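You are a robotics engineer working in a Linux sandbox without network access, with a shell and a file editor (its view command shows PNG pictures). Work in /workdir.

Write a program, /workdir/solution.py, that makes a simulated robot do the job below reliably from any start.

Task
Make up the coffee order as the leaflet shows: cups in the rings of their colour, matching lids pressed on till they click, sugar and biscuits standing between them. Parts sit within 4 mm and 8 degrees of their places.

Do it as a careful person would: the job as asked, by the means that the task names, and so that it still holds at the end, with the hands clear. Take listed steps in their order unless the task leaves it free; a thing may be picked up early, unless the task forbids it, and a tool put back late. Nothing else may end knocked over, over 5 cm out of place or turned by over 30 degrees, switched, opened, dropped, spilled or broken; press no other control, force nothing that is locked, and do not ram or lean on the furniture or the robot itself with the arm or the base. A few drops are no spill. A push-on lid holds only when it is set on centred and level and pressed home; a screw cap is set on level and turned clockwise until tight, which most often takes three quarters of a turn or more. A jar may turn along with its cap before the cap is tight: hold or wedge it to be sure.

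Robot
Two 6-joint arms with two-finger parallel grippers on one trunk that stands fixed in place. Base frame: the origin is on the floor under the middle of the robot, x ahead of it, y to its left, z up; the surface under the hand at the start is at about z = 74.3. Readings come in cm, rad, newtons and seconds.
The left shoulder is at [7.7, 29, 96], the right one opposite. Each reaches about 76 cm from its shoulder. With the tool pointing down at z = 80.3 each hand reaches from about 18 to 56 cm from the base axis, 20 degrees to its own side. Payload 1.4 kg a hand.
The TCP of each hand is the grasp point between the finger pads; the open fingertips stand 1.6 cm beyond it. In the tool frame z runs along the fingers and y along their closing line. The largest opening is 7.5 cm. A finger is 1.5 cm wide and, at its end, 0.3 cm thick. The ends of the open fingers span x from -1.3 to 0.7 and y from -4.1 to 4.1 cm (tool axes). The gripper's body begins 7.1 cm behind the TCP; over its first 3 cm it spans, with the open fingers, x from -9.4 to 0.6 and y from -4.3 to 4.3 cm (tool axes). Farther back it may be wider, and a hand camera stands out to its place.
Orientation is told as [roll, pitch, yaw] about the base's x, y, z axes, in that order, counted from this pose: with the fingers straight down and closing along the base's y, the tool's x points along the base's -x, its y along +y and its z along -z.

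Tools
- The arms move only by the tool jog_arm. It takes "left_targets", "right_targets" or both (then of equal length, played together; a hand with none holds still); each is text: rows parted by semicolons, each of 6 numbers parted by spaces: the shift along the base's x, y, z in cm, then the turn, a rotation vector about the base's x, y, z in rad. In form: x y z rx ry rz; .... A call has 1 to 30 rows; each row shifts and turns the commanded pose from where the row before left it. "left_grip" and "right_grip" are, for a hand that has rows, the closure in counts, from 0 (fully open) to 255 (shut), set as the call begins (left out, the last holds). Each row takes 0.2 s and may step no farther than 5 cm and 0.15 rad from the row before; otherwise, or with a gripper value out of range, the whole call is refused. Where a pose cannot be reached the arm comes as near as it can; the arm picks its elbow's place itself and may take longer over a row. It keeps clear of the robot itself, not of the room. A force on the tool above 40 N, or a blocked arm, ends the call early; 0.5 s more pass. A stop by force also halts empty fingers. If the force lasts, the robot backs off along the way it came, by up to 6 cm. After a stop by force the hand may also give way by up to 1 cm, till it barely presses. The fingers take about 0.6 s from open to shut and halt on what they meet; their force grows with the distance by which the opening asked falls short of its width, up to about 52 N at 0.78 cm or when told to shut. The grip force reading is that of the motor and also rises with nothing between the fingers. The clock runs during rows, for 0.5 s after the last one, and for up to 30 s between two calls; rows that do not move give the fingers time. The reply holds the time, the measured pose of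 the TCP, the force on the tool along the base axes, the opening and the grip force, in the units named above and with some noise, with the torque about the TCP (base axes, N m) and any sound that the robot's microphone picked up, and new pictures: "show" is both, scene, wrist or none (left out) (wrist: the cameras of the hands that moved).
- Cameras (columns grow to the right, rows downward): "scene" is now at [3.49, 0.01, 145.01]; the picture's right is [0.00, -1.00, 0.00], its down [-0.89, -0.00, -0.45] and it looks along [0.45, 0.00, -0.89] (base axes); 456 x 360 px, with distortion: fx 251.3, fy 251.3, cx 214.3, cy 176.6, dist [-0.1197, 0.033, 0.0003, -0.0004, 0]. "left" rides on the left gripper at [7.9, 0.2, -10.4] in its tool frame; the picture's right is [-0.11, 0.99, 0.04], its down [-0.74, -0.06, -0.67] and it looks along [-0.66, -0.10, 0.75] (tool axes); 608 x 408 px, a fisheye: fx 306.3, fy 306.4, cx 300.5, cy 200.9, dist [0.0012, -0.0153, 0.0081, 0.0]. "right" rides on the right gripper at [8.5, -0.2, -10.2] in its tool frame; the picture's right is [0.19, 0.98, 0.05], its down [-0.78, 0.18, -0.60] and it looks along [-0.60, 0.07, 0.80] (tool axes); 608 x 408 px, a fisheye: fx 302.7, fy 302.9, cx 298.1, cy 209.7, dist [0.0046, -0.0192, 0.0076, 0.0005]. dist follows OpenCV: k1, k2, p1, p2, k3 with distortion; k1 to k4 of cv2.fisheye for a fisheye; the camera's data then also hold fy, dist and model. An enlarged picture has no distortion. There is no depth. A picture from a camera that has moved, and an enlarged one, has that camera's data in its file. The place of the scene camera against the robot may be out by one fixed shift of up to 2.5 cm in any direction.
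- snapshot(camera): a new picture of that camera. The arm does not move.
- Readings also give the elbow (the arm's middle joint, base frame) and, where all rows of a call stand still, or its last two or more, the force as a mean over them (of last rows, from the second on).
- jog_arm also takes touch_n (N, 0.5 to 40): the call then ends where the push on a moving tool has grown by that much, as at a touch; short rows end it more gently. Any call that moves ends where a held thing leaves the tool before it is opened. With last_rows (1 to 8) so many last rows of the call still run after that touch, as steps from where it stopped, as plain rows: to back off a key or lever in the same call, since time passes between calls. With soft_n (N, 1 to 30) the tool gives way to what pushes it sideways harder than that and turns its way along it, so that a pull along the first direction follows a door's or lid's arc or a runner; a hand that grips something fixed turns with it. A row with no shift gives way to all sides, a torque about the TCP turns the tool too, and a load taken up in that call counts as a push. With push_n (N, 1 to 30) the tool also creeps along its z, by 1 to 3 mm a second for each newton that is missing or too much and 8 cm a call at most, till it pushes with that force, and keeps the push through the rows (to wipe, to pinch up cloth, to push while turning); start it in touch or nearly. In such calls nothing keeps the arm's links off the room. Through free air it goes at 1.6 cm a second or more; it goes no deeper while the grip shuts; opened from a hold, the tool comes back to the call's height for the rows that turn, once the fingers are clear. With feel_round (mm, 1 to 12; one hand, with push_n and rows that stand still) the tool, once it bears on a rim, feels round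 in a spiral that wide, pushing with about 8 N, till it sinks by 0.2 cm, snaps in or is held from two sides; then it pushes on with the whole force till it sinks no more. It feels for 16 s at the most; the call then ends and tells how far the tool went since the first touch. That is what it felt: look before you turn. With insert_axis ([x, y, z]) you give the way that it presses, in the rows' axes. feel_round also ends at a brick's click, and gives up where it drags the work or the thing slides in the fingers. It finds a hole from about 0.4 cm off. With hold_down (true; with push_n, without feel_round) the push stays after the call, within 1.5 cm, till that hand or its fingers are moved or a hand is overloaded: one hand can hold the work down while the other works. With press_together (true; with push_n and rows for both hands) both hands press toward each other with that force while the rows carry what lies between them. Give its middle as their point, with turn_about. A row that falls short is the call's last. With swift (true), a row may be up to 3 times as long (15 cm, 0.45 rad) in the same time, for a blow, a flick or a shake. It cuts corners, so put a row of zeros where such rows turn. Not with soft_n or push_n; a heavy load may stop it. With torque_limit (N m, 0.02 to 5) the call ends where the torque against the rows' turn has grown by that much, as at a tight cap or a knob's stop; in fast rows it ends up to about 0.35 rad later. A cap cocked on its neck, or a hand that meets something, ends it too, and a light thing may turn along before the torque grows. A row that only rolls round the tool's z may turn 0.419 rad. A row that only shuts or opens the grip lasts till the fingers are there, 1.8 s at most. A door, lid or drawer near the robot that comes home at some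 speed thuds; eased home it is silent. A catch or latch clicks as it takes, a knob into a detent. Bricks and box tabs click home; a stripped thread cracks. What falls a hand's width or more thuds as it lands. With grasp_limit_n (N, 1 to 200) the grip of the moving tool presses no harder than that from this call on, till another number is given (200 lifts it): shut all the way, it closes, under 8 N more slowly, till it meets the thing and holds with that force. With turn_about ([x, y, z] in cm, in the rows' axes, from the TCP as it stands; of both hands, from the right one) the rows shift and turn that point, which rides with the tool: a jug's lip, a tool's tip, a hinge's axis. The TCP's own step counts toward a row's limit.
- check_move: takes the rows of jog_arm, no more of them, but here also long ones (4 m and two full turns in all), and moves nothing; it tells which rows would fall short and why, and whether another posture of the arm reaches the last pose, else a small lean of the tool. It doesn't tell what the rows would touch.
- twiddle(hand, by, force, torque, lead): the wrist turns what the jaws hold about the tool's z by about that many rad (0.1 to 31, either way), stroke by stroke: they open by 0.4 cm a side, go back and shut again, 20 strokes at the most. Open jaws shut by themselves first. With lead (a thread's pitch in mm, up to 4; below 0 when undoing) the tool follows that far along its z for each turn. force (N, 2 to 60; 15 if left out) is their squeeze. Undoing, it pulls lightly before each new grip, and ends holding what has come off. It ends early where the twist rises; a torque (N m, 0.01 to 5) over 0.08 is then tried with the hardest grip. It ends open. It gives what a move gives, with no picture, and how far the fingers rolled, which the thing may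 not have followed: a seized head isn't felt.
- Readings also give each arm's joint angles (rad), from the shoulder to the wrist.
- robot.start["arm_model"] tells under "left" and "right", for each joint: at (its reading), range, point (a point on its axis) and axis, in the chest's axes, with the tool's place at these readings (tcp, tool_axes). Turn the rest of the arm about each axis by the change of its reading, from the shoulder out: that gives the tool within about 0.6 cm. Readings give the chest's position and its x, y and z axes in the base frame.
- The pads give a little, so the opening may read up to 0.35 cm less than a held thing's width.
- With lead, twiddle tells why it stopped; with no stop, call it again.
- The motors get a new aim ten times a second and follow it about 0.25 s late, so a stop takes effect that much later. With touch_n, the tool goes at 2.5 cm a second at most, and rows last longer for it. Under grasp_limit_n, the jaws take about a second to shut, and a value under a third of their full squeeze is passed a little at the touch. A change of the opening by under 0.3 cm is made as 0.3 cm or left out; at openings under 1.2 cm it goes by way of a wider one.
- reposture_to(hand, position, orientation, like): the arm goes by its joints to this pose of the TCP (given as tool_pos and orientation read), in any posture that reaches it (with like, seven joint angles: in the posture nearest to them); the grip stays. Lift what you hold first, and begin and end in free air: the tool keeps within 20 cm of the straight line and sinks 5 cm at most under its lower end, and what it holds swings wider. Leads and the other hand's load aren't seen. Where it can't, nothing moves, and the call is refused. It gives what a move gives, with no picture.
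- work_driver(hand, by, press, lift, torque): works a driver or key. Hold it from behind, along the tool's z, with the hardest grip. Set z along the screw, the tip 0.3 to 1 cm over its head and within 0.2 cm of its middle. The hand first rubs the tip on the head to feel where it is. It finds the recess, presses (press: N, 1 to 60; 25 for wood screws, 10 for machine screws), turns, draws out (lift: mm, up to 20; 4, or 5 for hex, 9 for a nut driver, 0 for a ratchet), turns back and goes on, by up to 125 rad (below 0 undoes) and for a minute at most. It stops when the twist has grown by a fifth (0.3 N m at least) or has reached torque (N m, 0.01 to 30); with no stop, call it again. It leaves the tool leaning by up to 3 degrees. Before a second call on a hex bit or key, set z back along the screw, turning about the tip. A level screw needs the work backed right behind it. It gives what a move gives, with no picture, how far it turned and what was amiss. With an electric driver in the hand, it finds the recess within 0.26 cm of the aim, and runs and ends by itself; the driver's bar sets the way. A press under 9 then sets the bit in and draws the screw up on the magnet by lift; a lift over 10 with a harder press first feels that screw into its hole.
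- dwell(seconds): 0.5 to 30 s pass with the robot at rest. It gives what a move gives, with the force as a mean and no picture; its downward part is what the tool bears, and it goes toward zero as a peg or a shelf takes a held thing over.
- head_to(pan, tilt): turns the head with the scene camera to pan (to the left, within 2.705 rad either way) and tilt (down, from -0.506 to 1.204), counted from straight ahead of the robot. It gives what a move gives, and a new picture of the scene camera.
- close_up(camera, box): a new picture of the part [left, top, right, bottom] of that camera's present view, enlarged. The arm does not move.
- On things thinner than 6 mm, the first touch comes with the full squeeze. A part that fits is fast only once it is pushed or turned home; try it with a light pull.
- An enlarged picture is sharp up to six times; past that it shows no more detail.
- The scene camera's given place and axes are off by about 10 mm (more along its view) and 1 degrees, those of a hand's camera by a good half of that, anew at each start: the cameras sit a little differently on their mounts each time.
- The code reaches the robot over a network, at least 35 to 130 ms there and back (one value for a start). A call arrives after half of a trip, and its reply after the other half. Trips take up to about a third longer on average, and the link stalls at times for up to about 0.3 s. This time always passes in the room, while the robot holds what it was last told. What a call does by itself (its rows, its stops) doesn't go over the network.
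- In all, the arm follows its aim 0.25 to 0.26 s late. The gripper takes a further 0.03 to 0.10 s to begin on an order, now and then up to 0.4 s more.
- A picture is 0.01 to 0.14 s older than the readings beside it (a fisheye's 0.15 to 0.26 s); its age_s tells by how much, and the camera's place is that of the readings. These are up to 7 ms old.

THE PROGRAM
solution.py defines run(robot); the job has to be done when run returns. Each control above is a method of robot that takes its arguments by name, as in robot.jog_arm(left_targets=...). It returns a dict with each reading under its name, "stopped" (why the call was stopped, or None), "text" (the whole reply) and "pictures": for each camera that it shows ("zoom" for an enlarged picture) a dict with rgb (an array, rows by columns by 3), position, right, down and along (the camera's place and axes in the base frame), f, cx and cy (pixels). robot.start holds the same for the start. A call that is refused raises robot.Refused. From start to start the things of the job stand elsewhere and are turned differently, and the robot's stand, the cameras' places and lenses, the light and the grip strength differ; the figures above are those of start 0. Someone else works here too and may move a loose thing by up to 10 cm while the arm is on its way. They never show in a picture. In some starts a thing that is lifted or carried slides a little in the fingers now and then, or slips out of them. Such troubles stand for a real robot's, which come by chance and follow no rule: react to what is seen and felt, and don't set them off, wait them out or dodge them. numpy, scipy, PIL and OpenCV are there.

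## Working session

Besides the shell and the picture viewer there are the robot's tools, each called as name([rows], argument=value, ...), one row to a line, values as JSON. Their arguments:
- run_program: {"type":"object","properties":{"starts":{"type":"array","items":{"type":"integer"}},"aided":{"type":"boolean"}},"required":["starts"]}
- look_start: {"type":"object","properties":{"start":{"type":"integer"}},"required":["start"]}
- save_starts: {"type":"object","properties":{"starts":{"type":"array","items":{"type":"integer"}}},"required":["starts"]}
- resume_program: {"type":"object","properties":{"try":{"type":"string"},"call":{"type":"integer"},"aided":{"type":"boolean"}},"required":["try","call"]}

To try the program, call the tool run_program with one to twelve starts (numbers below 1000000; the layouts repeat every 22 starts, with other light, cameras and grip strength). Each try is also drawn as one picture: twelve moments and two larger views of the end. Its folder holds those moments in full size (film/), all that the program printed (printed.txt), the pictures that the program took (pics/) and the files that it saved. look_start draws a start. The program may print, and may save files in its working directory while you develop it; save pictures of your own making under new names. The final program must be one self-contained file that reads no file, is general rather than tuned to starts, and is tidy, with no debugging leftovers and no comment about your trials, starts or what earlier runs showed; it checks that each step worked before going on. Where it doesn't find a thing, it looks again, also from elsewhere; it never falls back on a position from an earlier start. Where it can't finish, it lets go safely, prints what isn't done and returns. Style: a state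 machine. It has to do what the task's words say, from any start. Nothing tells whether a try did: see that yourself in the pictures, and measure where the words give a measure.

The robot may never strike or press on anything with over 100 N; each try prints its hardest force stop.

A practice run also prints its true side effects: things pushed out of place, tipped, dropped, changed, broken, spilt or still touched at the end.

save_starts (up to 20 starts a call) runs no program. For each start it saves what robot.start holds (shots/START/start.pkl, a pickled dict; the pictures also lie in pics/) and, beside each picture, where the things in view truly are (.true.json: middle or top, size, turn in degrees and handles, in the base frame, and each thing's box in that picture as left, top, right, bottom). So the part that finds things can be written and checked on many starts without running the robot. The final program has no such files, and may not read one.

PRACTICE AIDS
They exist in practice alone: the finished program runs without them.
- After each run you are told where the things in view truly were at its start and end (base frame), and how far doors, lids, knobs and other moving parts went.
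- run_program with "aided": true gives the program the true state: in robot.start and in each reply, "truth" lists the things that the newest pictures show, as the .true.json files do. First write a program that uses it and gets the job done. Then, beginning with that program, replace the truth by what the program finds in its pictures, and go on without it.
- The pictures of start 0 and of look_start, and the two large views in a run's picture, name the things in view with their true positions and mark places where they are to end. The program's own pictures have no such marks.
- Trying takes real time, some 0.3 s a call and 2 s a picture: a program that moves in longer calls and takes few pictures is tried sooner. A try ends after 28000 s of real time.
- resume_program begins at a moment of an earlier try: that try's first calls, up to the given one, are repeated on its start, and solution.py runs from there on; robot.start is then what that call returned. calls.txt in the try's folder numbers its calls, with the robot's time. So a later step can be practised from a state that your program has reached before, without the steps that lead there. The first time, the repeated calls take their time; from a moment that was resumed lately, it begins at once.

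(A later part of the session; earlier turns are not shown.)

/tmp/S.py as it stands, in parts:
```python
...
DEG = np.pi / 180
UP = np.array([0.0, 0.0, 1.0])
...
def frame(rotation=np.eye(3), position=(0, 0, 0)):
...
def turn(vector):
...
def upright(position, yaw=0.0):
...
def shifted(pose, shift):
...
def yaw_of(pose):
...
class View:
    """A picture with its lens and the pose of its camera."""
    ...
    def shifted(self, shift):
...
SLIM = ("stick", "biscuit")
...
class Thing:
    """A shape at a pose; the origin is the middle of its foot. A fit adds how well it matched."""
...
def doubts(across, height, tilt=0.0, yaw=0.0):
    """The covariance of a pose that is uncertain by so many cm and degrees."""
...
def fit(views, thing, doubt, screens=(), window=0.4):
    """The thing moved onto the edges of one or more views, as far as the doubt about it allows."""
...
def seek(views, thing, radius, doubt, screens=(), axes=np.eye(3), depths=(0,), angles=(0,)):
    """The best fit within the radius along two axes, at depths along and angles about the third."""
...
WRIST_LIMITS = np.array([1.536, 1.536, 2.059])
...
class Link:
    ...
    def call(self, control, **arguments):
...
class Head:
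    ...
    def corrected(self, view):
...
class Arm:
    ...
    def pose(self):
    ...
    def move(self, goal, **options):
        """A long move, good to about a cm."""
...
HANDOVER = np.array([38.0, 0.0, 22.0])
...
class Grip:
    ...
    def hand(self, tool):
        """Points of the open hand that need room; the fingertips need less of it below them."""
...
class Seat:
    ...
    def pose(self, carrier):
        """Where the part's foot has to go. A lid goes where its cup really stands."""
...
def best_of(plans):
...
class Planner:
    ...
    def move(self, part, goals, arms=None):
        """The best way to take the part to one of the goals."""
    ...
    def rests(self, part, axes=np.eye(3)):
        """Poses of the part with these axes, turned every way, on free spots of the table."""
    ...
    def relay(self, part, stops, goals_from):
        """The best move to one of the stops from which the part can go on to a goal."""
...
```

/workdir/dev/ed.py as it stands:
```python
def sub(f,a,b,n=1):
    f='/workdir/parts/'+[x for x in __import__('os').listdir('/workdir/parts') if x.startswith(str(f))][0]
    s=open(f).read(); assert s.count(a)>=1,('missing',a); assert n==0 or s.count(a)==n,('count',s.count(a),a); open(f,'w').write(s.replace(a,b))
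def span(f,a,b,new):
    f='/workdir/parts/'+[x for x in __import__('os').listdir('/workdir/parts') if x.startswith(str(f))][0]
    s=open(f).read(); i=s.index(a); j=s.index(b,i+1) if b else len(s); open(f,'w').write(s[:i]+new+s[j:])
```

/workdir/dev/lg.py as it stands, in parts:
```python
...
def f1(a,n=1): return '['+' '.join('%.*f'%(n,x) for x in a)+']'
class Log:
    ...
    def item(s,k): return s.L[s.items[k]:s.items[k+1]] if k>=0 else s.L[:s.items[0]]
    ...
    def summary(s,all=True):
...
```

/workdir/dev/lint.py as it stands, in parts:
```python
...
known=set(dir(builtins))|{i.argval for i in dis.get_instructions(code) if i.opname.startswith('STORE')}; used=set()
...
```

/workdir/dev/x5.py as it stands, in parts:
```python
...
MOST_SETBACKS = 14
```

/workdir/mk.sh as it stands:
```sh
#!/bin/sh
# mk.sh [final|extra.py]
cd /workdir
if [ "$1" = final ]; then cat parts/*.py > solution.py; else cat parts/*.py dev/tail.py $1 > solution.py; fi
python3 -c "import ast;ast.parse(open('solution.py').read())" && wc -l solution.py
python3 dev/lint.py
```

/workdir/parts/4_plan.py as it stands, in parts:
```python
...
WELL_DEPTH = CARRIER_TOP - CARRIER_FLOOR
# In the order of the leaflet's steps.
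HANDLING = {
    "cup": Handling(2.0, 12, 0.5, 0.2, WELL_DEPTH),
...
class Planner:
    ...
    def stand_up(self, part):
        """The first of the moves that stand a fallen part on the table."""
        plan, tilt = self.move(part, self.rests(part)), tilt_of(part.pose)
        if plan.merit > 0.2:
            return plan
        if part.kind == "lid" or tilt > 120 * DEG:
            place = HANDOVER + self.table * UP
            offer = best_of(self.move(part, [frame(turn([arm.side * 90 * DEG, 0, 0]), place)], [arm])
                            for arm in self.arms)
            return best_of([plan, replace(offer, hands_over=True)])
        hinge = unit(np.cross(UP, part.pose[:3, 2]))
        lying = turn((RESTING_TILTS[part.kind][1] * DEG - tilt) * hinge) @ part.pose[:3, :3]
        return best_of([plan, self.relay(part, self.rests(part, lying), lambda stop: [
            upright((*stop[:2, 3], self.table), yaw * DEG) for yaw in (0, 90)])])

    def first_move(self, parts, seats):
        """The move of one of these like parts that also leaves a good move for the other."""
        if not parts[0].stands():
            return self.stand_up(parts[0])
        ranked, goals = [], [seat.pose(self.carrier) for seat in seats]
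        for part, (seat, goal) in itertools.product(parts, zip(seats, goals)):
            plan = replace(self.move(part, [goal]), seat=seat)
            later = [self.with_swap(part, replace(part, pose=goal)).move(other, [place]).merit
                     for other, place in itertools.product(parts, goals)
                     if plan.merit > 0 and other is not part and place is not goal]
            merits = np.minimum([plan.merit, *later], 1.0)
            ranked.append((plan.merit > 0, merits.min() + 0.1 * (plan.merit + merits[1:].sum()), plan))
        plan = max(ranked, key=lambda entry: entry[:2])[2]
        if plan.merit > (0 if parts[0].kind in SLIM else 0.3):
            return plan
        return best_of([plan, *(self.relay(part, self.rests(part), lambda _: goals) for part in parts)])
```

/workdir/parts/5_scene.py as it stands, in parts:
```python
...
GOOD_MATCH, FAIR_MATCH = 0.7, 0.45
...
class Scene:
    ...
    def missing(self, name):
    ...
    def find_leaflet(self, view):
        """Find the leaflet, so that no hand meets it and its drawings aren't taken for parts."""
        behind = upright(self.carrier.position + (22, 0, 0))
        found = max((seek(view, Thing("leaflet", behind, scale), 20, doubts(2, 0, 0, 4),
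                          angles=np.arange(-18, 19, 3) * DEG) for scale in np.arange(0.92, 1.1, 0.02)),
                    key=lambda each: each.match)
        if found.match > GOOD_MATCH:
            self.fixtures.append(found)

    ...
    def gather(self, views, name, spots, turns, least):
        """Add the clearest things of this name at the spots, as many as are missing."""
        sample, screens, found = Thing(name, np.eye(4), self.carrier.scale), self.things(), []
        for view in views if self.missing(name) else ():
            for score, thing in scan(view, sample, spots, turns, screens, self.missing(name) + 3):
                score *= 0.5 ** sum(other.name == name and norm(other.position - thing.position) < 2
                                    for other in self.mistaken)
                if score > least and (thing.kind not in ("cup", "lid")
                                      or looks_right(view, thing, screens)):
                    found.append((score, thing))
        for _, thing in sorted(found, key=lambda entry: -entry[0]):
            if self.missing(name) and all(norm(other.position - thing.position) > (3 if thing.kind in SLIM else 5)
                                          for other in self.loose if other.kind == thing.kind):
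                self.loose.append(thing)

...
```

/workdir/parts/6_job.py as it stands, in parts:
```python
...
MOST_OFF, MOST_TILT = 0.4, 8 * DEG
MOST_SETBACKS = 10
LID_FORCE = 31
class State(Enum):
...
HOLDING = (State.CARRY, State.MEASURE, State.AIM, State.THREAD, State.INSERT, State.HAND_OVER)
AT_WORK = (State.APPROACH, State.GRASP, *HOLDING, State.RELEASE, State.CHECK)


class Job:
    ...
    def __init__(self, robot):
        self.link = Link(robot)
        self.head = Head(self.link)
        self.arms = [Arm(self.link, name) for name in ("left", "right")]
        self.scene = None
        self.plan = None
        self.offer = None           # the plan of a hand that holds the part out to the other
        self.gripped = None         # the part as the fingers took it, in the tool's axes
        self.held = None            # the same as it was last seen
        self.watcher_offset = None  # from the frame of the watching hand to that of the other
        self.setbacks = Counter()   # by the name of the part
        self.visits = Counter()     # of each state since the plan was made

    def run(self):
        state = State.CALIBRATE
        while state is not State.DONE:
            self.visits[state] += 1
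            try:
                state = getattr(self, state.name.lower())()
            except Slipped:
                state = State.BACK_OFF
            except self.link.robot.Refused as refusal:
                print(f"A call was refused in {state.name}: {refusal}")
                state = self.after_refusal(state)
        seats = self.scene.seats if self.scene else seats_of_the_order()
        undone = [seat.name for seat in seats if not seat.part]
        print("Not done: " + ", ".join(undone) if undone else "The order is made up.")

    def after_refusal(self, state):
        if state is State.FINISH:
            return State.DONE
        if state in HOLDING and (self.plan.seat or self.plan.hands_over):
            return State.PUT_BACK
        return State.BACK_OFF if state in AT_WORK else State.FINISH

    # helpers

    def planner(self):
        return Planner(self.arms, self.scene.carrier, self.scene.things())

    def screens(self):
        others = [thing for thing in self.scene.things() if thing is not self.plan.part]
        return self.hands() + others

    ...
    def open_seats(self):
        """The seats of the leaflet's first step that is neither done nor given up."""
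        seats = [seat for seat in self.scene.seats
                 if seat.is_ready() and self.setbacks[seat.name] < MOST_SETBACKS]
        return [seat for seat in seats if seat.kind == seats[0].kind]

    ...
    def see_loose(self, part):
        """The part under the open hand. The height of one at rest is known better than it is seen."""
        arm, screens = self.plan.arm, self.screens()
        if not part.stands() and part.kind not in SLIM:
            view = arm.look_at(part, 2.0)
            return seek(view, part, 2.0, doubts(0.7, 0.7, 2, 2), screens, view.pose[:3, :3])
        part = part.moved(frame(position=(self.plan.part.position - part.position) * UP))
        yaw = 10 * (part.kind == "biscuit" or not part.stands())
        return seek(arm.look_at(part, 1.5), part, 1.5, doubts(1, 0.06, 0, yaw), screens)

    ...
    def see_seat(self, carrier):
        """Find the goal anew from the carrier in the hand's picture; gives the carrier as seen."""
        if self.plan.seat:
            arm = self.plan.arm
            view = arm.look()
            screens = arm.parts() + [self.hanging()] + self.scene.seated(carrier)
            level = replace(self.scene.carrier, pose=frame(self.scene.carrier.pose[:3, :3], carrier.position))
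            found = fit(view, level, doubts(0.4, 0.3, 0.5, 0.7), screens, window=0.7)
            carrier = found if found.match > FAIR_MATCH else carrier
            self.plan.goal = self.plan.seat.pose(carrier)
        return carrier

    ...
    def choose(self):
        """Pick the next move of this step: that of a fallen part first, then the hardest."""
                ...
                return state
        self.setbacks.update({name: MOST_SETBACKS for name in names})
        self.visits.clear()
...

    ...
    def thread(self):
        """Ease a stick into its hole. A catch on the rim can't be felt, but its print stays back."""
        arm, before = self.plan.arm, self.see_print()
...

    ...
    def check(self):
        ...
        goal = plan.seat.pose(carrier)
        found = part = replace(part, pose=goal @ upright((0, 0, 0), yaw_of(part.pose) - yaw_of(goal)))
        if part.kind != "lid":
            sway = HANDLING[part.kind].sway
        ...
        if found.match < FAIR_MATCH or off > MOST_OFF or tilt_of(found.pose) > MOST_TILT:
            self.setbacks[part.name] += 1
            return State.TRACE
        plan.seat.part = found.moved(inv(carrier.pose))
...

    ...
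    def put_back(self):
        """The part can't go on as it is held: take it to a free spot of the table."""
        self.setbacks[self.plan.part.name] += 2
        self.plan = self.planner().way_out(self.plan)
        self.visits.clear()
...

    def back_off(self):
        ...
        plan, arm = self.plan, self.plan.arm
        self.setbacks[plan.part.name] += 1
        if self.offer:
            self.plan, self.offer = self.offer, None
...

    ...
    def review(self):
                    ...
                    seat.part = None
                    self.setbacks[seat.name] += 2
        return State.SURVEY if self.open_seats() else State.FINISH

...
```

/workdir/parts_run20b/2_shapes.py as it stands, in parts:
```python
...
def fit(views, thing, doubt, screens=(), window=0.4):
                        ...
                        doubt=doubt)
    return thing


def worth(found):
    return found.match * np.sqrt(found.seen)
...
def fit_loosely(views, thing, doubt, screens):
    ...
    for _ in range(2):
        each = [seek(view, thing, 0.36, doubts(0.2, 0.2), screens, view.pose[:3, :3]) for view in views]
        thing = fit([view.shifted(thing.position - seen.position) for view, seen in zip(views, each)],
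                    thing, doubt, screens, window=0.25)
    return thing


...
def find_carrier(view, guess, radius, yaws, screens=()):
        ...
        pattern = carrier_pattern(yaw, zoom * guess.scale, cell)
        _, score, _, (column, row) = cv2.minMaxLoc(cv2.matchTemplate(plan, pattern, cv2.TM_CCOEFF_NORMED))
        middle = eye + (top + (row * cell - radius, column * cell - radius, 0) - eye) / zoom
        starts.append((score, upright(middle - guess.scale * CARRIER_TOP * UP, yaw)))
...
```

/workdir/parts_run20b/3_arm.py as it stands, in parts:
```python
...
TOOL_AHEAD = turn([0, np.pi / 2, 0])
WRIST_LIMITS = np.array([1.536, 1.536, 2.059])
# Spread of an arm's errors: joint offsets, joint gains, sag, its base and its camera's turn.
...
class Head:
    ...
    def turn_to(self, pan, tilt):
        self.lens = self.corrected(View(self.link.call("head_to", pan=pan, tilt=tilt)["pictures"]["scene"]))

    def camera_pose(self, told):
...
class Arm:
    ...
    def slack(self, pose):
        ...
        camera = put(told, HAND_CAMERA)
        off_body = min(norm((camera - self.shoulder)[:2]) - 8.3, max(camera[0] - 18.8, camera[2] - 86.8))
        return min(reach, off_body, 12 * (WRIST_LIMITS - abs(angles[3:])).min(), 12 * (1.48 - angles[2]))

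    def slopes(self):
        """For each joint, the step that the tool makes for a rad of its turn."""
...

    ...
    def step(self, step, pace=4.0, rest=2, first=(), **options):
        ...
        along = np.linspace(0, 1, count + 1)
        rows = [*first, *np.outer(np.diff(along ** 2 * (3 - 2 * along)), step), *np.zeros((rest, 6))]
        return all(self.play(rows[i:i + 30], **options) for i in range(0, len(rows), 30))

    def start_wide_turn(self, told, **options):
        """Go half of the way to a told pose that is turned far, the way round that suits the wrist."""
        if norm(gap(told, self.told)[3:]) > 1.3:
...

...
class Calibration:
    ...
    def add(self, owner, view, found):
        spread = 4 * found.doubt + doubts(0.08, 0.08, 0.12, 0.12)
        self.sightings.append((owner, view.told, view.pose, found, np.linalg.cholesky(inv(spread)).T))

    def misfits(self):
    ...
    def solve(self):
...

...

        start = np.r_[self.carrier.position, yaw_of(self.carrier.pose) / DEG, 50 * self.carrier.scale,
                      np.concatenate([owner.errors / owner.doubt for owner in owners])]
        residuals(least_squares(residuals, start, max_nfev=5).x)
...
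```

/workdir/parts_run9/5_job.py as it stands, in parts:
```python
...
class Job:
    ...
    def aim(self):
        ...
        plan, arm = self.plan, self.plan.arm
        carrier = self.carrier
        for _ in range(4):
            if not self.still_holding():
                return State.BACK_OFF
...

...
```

```bash
cd /workdir/dev && cat > e6.py <<'EOF'
from ed import *
span(2,'''        each = [seek(view, thing, 0.36''','''    return thing


def attitudes''','''        each = [seek(view, thing, 0.36, doubts(0.2, 0.2), screens, view.pose[:3, :3])
                for view in views]
        agreed = [view.shifted(thing.position - seen.position) for view, seen in zip(views, each)]
        thing = fit(agreed, thing, doubt, screens, window=0.25)
''')
sub(2,'''        _, score, _, (column, row) = cv2.minMaxLoc(cv2.matchTemplate(plan, pattern, cv2.TM_CCOEFF_NORMED))
''','''        scores = cv2.matchTemplate(plan, pattern, cv2.TM_CCOEFF_NORMED)
        _, score, _, (column, row) = cv2.minMaxLoc(scores)
''')
sub(3,'''        self.lens = self.corrected(View(self.link.call("head_to", pan=pan, tilt=tilt)["pictures"]["scene"]))
''','''        reply = self.link.call("head_to", pan=pan, tilt=tilt)
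        self.lens = self.corrected(View(reply["pictures"]["scene"]))
''')
span(3,'        off_body = min(','    def slopes','''        off_shoulder = norm((camera - self.shoulder)[:2]) - 8.3
        off_stand = max(camera[0] - 18.8, camera[2] - 86.8)
        off_limits = min(*(WRIST_LIMITS - abs(angles[3:])), ELBOW_LIMIT - angles[2])
        return min(reach, off_shoulder, off_stand, 12 * off_limits)

''')
sub(3,'WRIST_LIMITS = np.array([1.536, 1.536, 2.059])','ELBOW_LIMIT, WRIST_LIMITS = 1.48, np.array([1.536, 1.536, 2.059])')
sub(3,'''        rows = [*first, *np.outer(np.diff(along ** 2 * (3 - 2 * along)), step), *np.zeros((rest, 6))]
''','''        shares = np.diff(along ** 2 * (3 - 2 * along))
        rows = [*first, *np.outer(shares, step), *np.zeros((rest, 6))]
''')
sub(3,'Go half of the way to a told pose that is turned far, the way round that suits the wrist.','Go halfway to a told pose that is turned far, the way round that suits the wrist.')
sub(3,'''        self.sightings.append((owner, view.told, view.pose, found, np.linalg.cholesky(inv(spread)).T))
''','''        weight = np.linalg.cholesky(inv(spread)).T
        self.sightings.append((owner, view.told, view.pose, found, weight))
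''')
sub(3,'''        start = np.r_[self.carrier.position, yaw_of(self.carrier.pose) / DEG, 50 * self.carrier.scale,
''','''        carrier = self.carrier
        start = np.r_[carrier.position, yaw_of(carrier.pose) / DEG, 50 * carrier.scale,
''')
span(4,'''            place = HANDOVER + self.table''','''            return best_of([plan, replace(offer''','''            poses = [frame(turn([arm.side * 90 * DEG, 0, 0]), HANDOVER + self.table * UP)
                     for arm in self.arms]
            offer = best_of(self.move(part, [pose], [arm]) for pose, arm in zip(poses, self.arms))
''')
sub(4,'''            ranked.append((plan.merit > 0, merits.min() + 0.1 * (plan.merit + merits[1:].sum()), plan))
''','''            rank = merits.min() + 0.1 * (plan.merit + merits[1:].sum())
            ranked.append((plan.merit > 0, rank, plan))
''')
sub(4,'''        return best_of([plan, *(self.relay(part, self.rests(part), lambda _: goals) for part in parts)])
''','''        relays = [self.relay(part, self.rests(part), lambda _: goals) for part in parts]
        return best_of([plan, *relays])
''')
span(5,'        found = max((seek(view, Thing("leaflet"','        if found.match > GOOD_MATCH:\n            self.fixtures','''        fits = [seek(view, Thing("leaflet", behind, scale), 20, doubts(2, 0, 0, 4),
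                     angles=np.arange(-18, 19, 3) * DEG) for scale in np.arange(0.92, 1.1, 0.02)]
        found = max(fits, key=lambda each: each.match)
''')
span(5,'            if self.missing(name) and all(norm(','                self.loose.append(thing)','''            apart = 3 if thing.kind in SLIM else 5
            if self.missing(name) and all(norm(other.position - thing.position) > apart
                                          for other in self.loose if other.kind == thing.kind):
''')
sub(6,'The part under the open hand. The height of one at rest is known better than it is seen.','The part under the open hand. Its height at rest is known better than it is seen.')
sub(6,'''            level = replace(self.scene.carrier, pose=frame(self.scene.carrier.pose[:3, :3], carrier.position))
''','''            known = self.scene.carrier
            level = replace(known, pose=frame(known.pose[:3, :3], carrier.position))
''')
sub(6,"Ease a stick into its hole. A catch on the rim can't be felt, but its print stays back.","Ease a stick into its hole. A catch on the rim isn't felt, but its print stays back.")
sub(6,'''        found = part = replace(part, pose=goal @ upright((0, 0, 0), yaw_of(part.pose) - yaw_of(goal)))
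''','''        twist = upright((0, 0, 0), yaw_of(part.pose) - yaw_of(goal))
        found = part = replace(part, pose=goal @ twist)
''')
# attempts in place of setbacks
sub(6,'MOST_SETBACKS = 10','MOST_ATTEMPTS = 12')
sub(6,'self.setbacks = Counter()   # by the name of the part','self.attempts = Counter()   # by the name of the part')
sub(6,'self.setbacks[seat.name] < MOST_SETBACKS]','self.attempts[seat.name] < MOST_ATTEMPTS]')
sub(6,'self.setbacks.update({name: MOST_SETBACKS for name in names})','self.attempts.update(dict.fromkeys(names, MOST_ATTEMPTS))')
sub(6,'''            self.held = None
            self.visits.clear()
''','''            self.held = None
            self.attempts[self.plan.part.name] += 1
            self.visits.clear()
''')
sub(6,'''            self.setbacks[part.name] += 1
            return State.TRACE''','''            return State.TRACE''')
sub(6,'''        self.setbacks[self.plan.part.name] += 2
''','')
sub(6,'''        self.setbacks[plan.part.name] += 1
''','')
sub(6,'''        self.setbacks[part.name] += 1
''','')
sub(6,'''                    self.setbacks[seat.name] += 2
''','')
sub(6,'''            except self.link.robot.Refused as refusal:
                print(f"A call was refused in {state.name}: {refusal}")
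                state = self.after_refusal(state)
''','''            except (self.link.robot.Refused, ValueError, cv2.error) as trouble:
                print(f"{state.name} could not go on: {trouble}")
                state = self.after_trouble(state)
''')
span(6,'    def after_refusal','    # helpers','''    def after_trouble(self, state):
        """The state that follows a refused call or a picture that can't be measured."""
        if state in HOLDING and (self.plan.seat or self.plan.hands_over):
            return State.PUT_BACK
        if state in AT_WORK:
            return State.BACK_OFF
        if state in SEARCHING:
            return State.SURVEY
        return State.DONE if state is State.FINISH else State.FINISH

''')
sub(6,'''State.RELEASE, State.CHECK)
''','''State.RELEASE, State.CHECK)
SEARCHING = (State.SEARCH, State.COMB, State.TRACE)
''')
sub(4,"# In the order of the leaflet's steps.\n","")
EOF
python3 e6.py; sed -i '/^MOST_SETBACKS/d' x5.py; cd ..; grep -n setback -i parts/*.py; awk 'length>100{print FILENAME":"FNR": "length": "$0}' parts/*.py; ./mk.sh; cd dev; export OMP_NUM_THREADS=1; time python3 t61.py | tail -15
```

```text
2123 solution.py
NO ATTR mean
UNUSED MORPH_OPEN
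UNUSED MORPH_CLOSE
UNUSED ZYZ
UNUSED INTER_LINEAR
17:88 1.9/20 1.6/10 1.9/20 1.8/20 2.0/20 1.2/34 2.0/20 2.0/20 2.0/20 2.0/20 1.8/20 1.5/20  2s
17:89 2.0/20 1.8/20 2.0/20 2.0/20 2.0/20 1.8/25 2.0/20 1.9/20 2.0/20 1.4/34 1.6/25 1.3/38  2s
17:90 1.8/25 1.4/34 2.0/20 1.7/15 2.0/20 1.9/20 2.0/20 1.6/30 1.9/20 1.4/34 1.7/20 1.3/38  4s
17:91 2.0/20 1.8/25 2.0/20 1.9/20 2.0/20 1.8/25 2.0/20 2.0/20 1.4/34 1.3/38 1.4/34 0.8/50  3s
17:92 1.9/20 1.8/25 2.0/20 1.8/20 2.0/20 1.8/15 2.0/20 1.0/-6 2.0/20 2.0/20 1.7/20 1.3/15  5s
17:93 1.4/34 1.4/34 2.0/20 1.6/20 1.6/30 1.1/42 2.0/20 1.8/20 1.6/30 1.6/30 1.7/25 1.6/30  5s
17:94 2.0/20 1.6/30 2.0/20 1.8/15 2.0/20 1.8/25 2.0/20 1.9/20 2.0/20 1.6/30 1.6/20 1.1/38  3s
17:95 1.8/20 2.0/20 1.2/0 ['white cup', 'white lid', 'black lid', 'white lid', 'black lid', 'sugar stick', 'sugar stick', 'biscuit', 'biscuit'] 2s
17:96 2.0/20 2.0/20 2.0/20 1.8/15 2.0/20 1.5/15 2.0/20 1.8/20 2.0/20 2.0/20 1.8/20 1.5/20  2s
17:97 2.0/20 1.9/20 2.0/20 1.7/15 2.0/20 1.5/20 2.0/20 1.7/20 2.0/20 1.9/20 1.7/20 1.6/20  2s
real	0m25.785s
user	0m48.322s
sys	0m1.370s
```

```bash
cd /workdir/dev; cat t61.py; export OMP_NUM_THREADS=1; python3 -c "
from lg import *
g=Log('17:95'); g.summary(True)
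for k in (0,3): print([(t['name'],f1(t['pose'][:2,3],0)) for t in g.item(k)[0][6]])
"
```

```text
from lg import *
import time,os
from multiprocessing import Pool
D={d[0]:d for d in pickle.load(open('/tmp/leaf.pkl','rb'))}
def load(r):
    f='/tmp/sc_%s.pkl'%r
    if not os.path.exists(f):
        g=Log(r); pickle.dump((g.start,g.item(0)[0]),open(f,'wb'))
    st,e=pickle.load(open(f,'rb'))
    class F: start=st
    J=S.Job(F)
    for a,x in zip(J.arms,e[5]): a.errors=x[0]
    J.scene=sc=S.Scene(TH(e[4])); sc.loose=[TH(t) for t in e[6]]
    d=D[r.split(':')[1]]; v=S.View(d[1]); v.pose=d[2]; sc.find_leaflet(v); return J
def play(J):
    sc=J.scene; out=[]
    for n in range(20):
        J.visits[S.State.SEARCH]=5
        if J.choose() is not S.State.APPROACH: break
        p=J.plan; out.append('%.1f/%.0f%s'%(p.merit,np.degrees(np.arctan2(-p.grasp[2,0],-p.grasp[2,2])),'' if p.seat else 'R'))
        if p.seat: sc.forget(p.part); p.seat.part=S.replace(p.part,pose=S.inv(sc.carrier.pose)@p.goal)
        else: p.part.pose=p.goal
    return out,[s.name for s in sc.seats if not s.part]
def one(r):
    J=load(r); t0=time.time(); o,left=play(J); return '%s %s %s %.0fs'%(r,' '.join(o),left or '',time.time()-t0)
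RUNS=['17:%d'%i for i in range(88,98)]
if __name__=='__main__':
    with Pool(2) as P: print('\n'.join(P.map(one,RUNS,1)))
#0 c39 white cup r m1.8 t0 l20>20 agcmAIRC  
#1 c84 white cup l m1.6 t0 l30>30 aB  
#2 c93 white cup r m1.9 t0 l20>20 aB  
#3 c102 black cup l m2.0 t0 l20>20 agcmAIRC  
#4 c149 black cup r m1.6 t0 l30>30 agB  
#5 c164 black cup r m1.6 t0 l30>30 agB  
#6 c181 black cup r m1.6 t0 l30>30 agcmAIRCs  
#7 c245 white cup r m1.9 t0 l20>20 agcmAIRC  
#8 c289 white lid r m2.0 t0 l20>20 agcmAIRC  
#9 c334 white lid r m1.5 t0 l20>20 agcmAIRC  
#10 c379 black lid l m2.0 t0 l20>20 agcmAIRC  
#11 c423 black lid l m1.8 t0 l20>20 agcmAIRC  
#12 c465 sugar stick r m2.0 t0 l20>20 agcmAATIRC  
#13 c535 sugar stick l m1.9 t0 l20>20 agcmATIRC  
#14 c595 biscuit r m1.7 t0 l20>20 agcmAIRC  
#15 c648 biscuit l m1.7 t0 l20>20 agcmAAAIRC  
[('caddy', '[53 27]'), ('caddy', '[47 -29]'), ('black cup', '[22 23]'), ('black cup', '[36 20]'), ('black lid', '[32 35]'), ('black lid', '[44 33]'), ('white cup', '[29 -18]'), ('white lid', '[35 -35]'), ('white lid', '[26 -32]'), ('biscuit', '[47 -27]'), ('biscuit', '[53 25]'), ('sugar stick', '[46 -32]'), ('sugar stick', '[54 31]')]
[('caddy', '[53 27]'), ('caddy', '[47 -29]'), ('black cup', '[22 23]'), ('black cup', '[36 20]'), ('black lid', '[32 35]'), ('black lid', '[44 33]'), ('white lid', '[35 -35]'), ('white lid', '[26 -32]'), ('biscuit', '[47 -27]'), ('biscuit', '[53 25]'), ('sugar stick', '[46 -32]'), ('sugar stick', '[54 31]')]
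```

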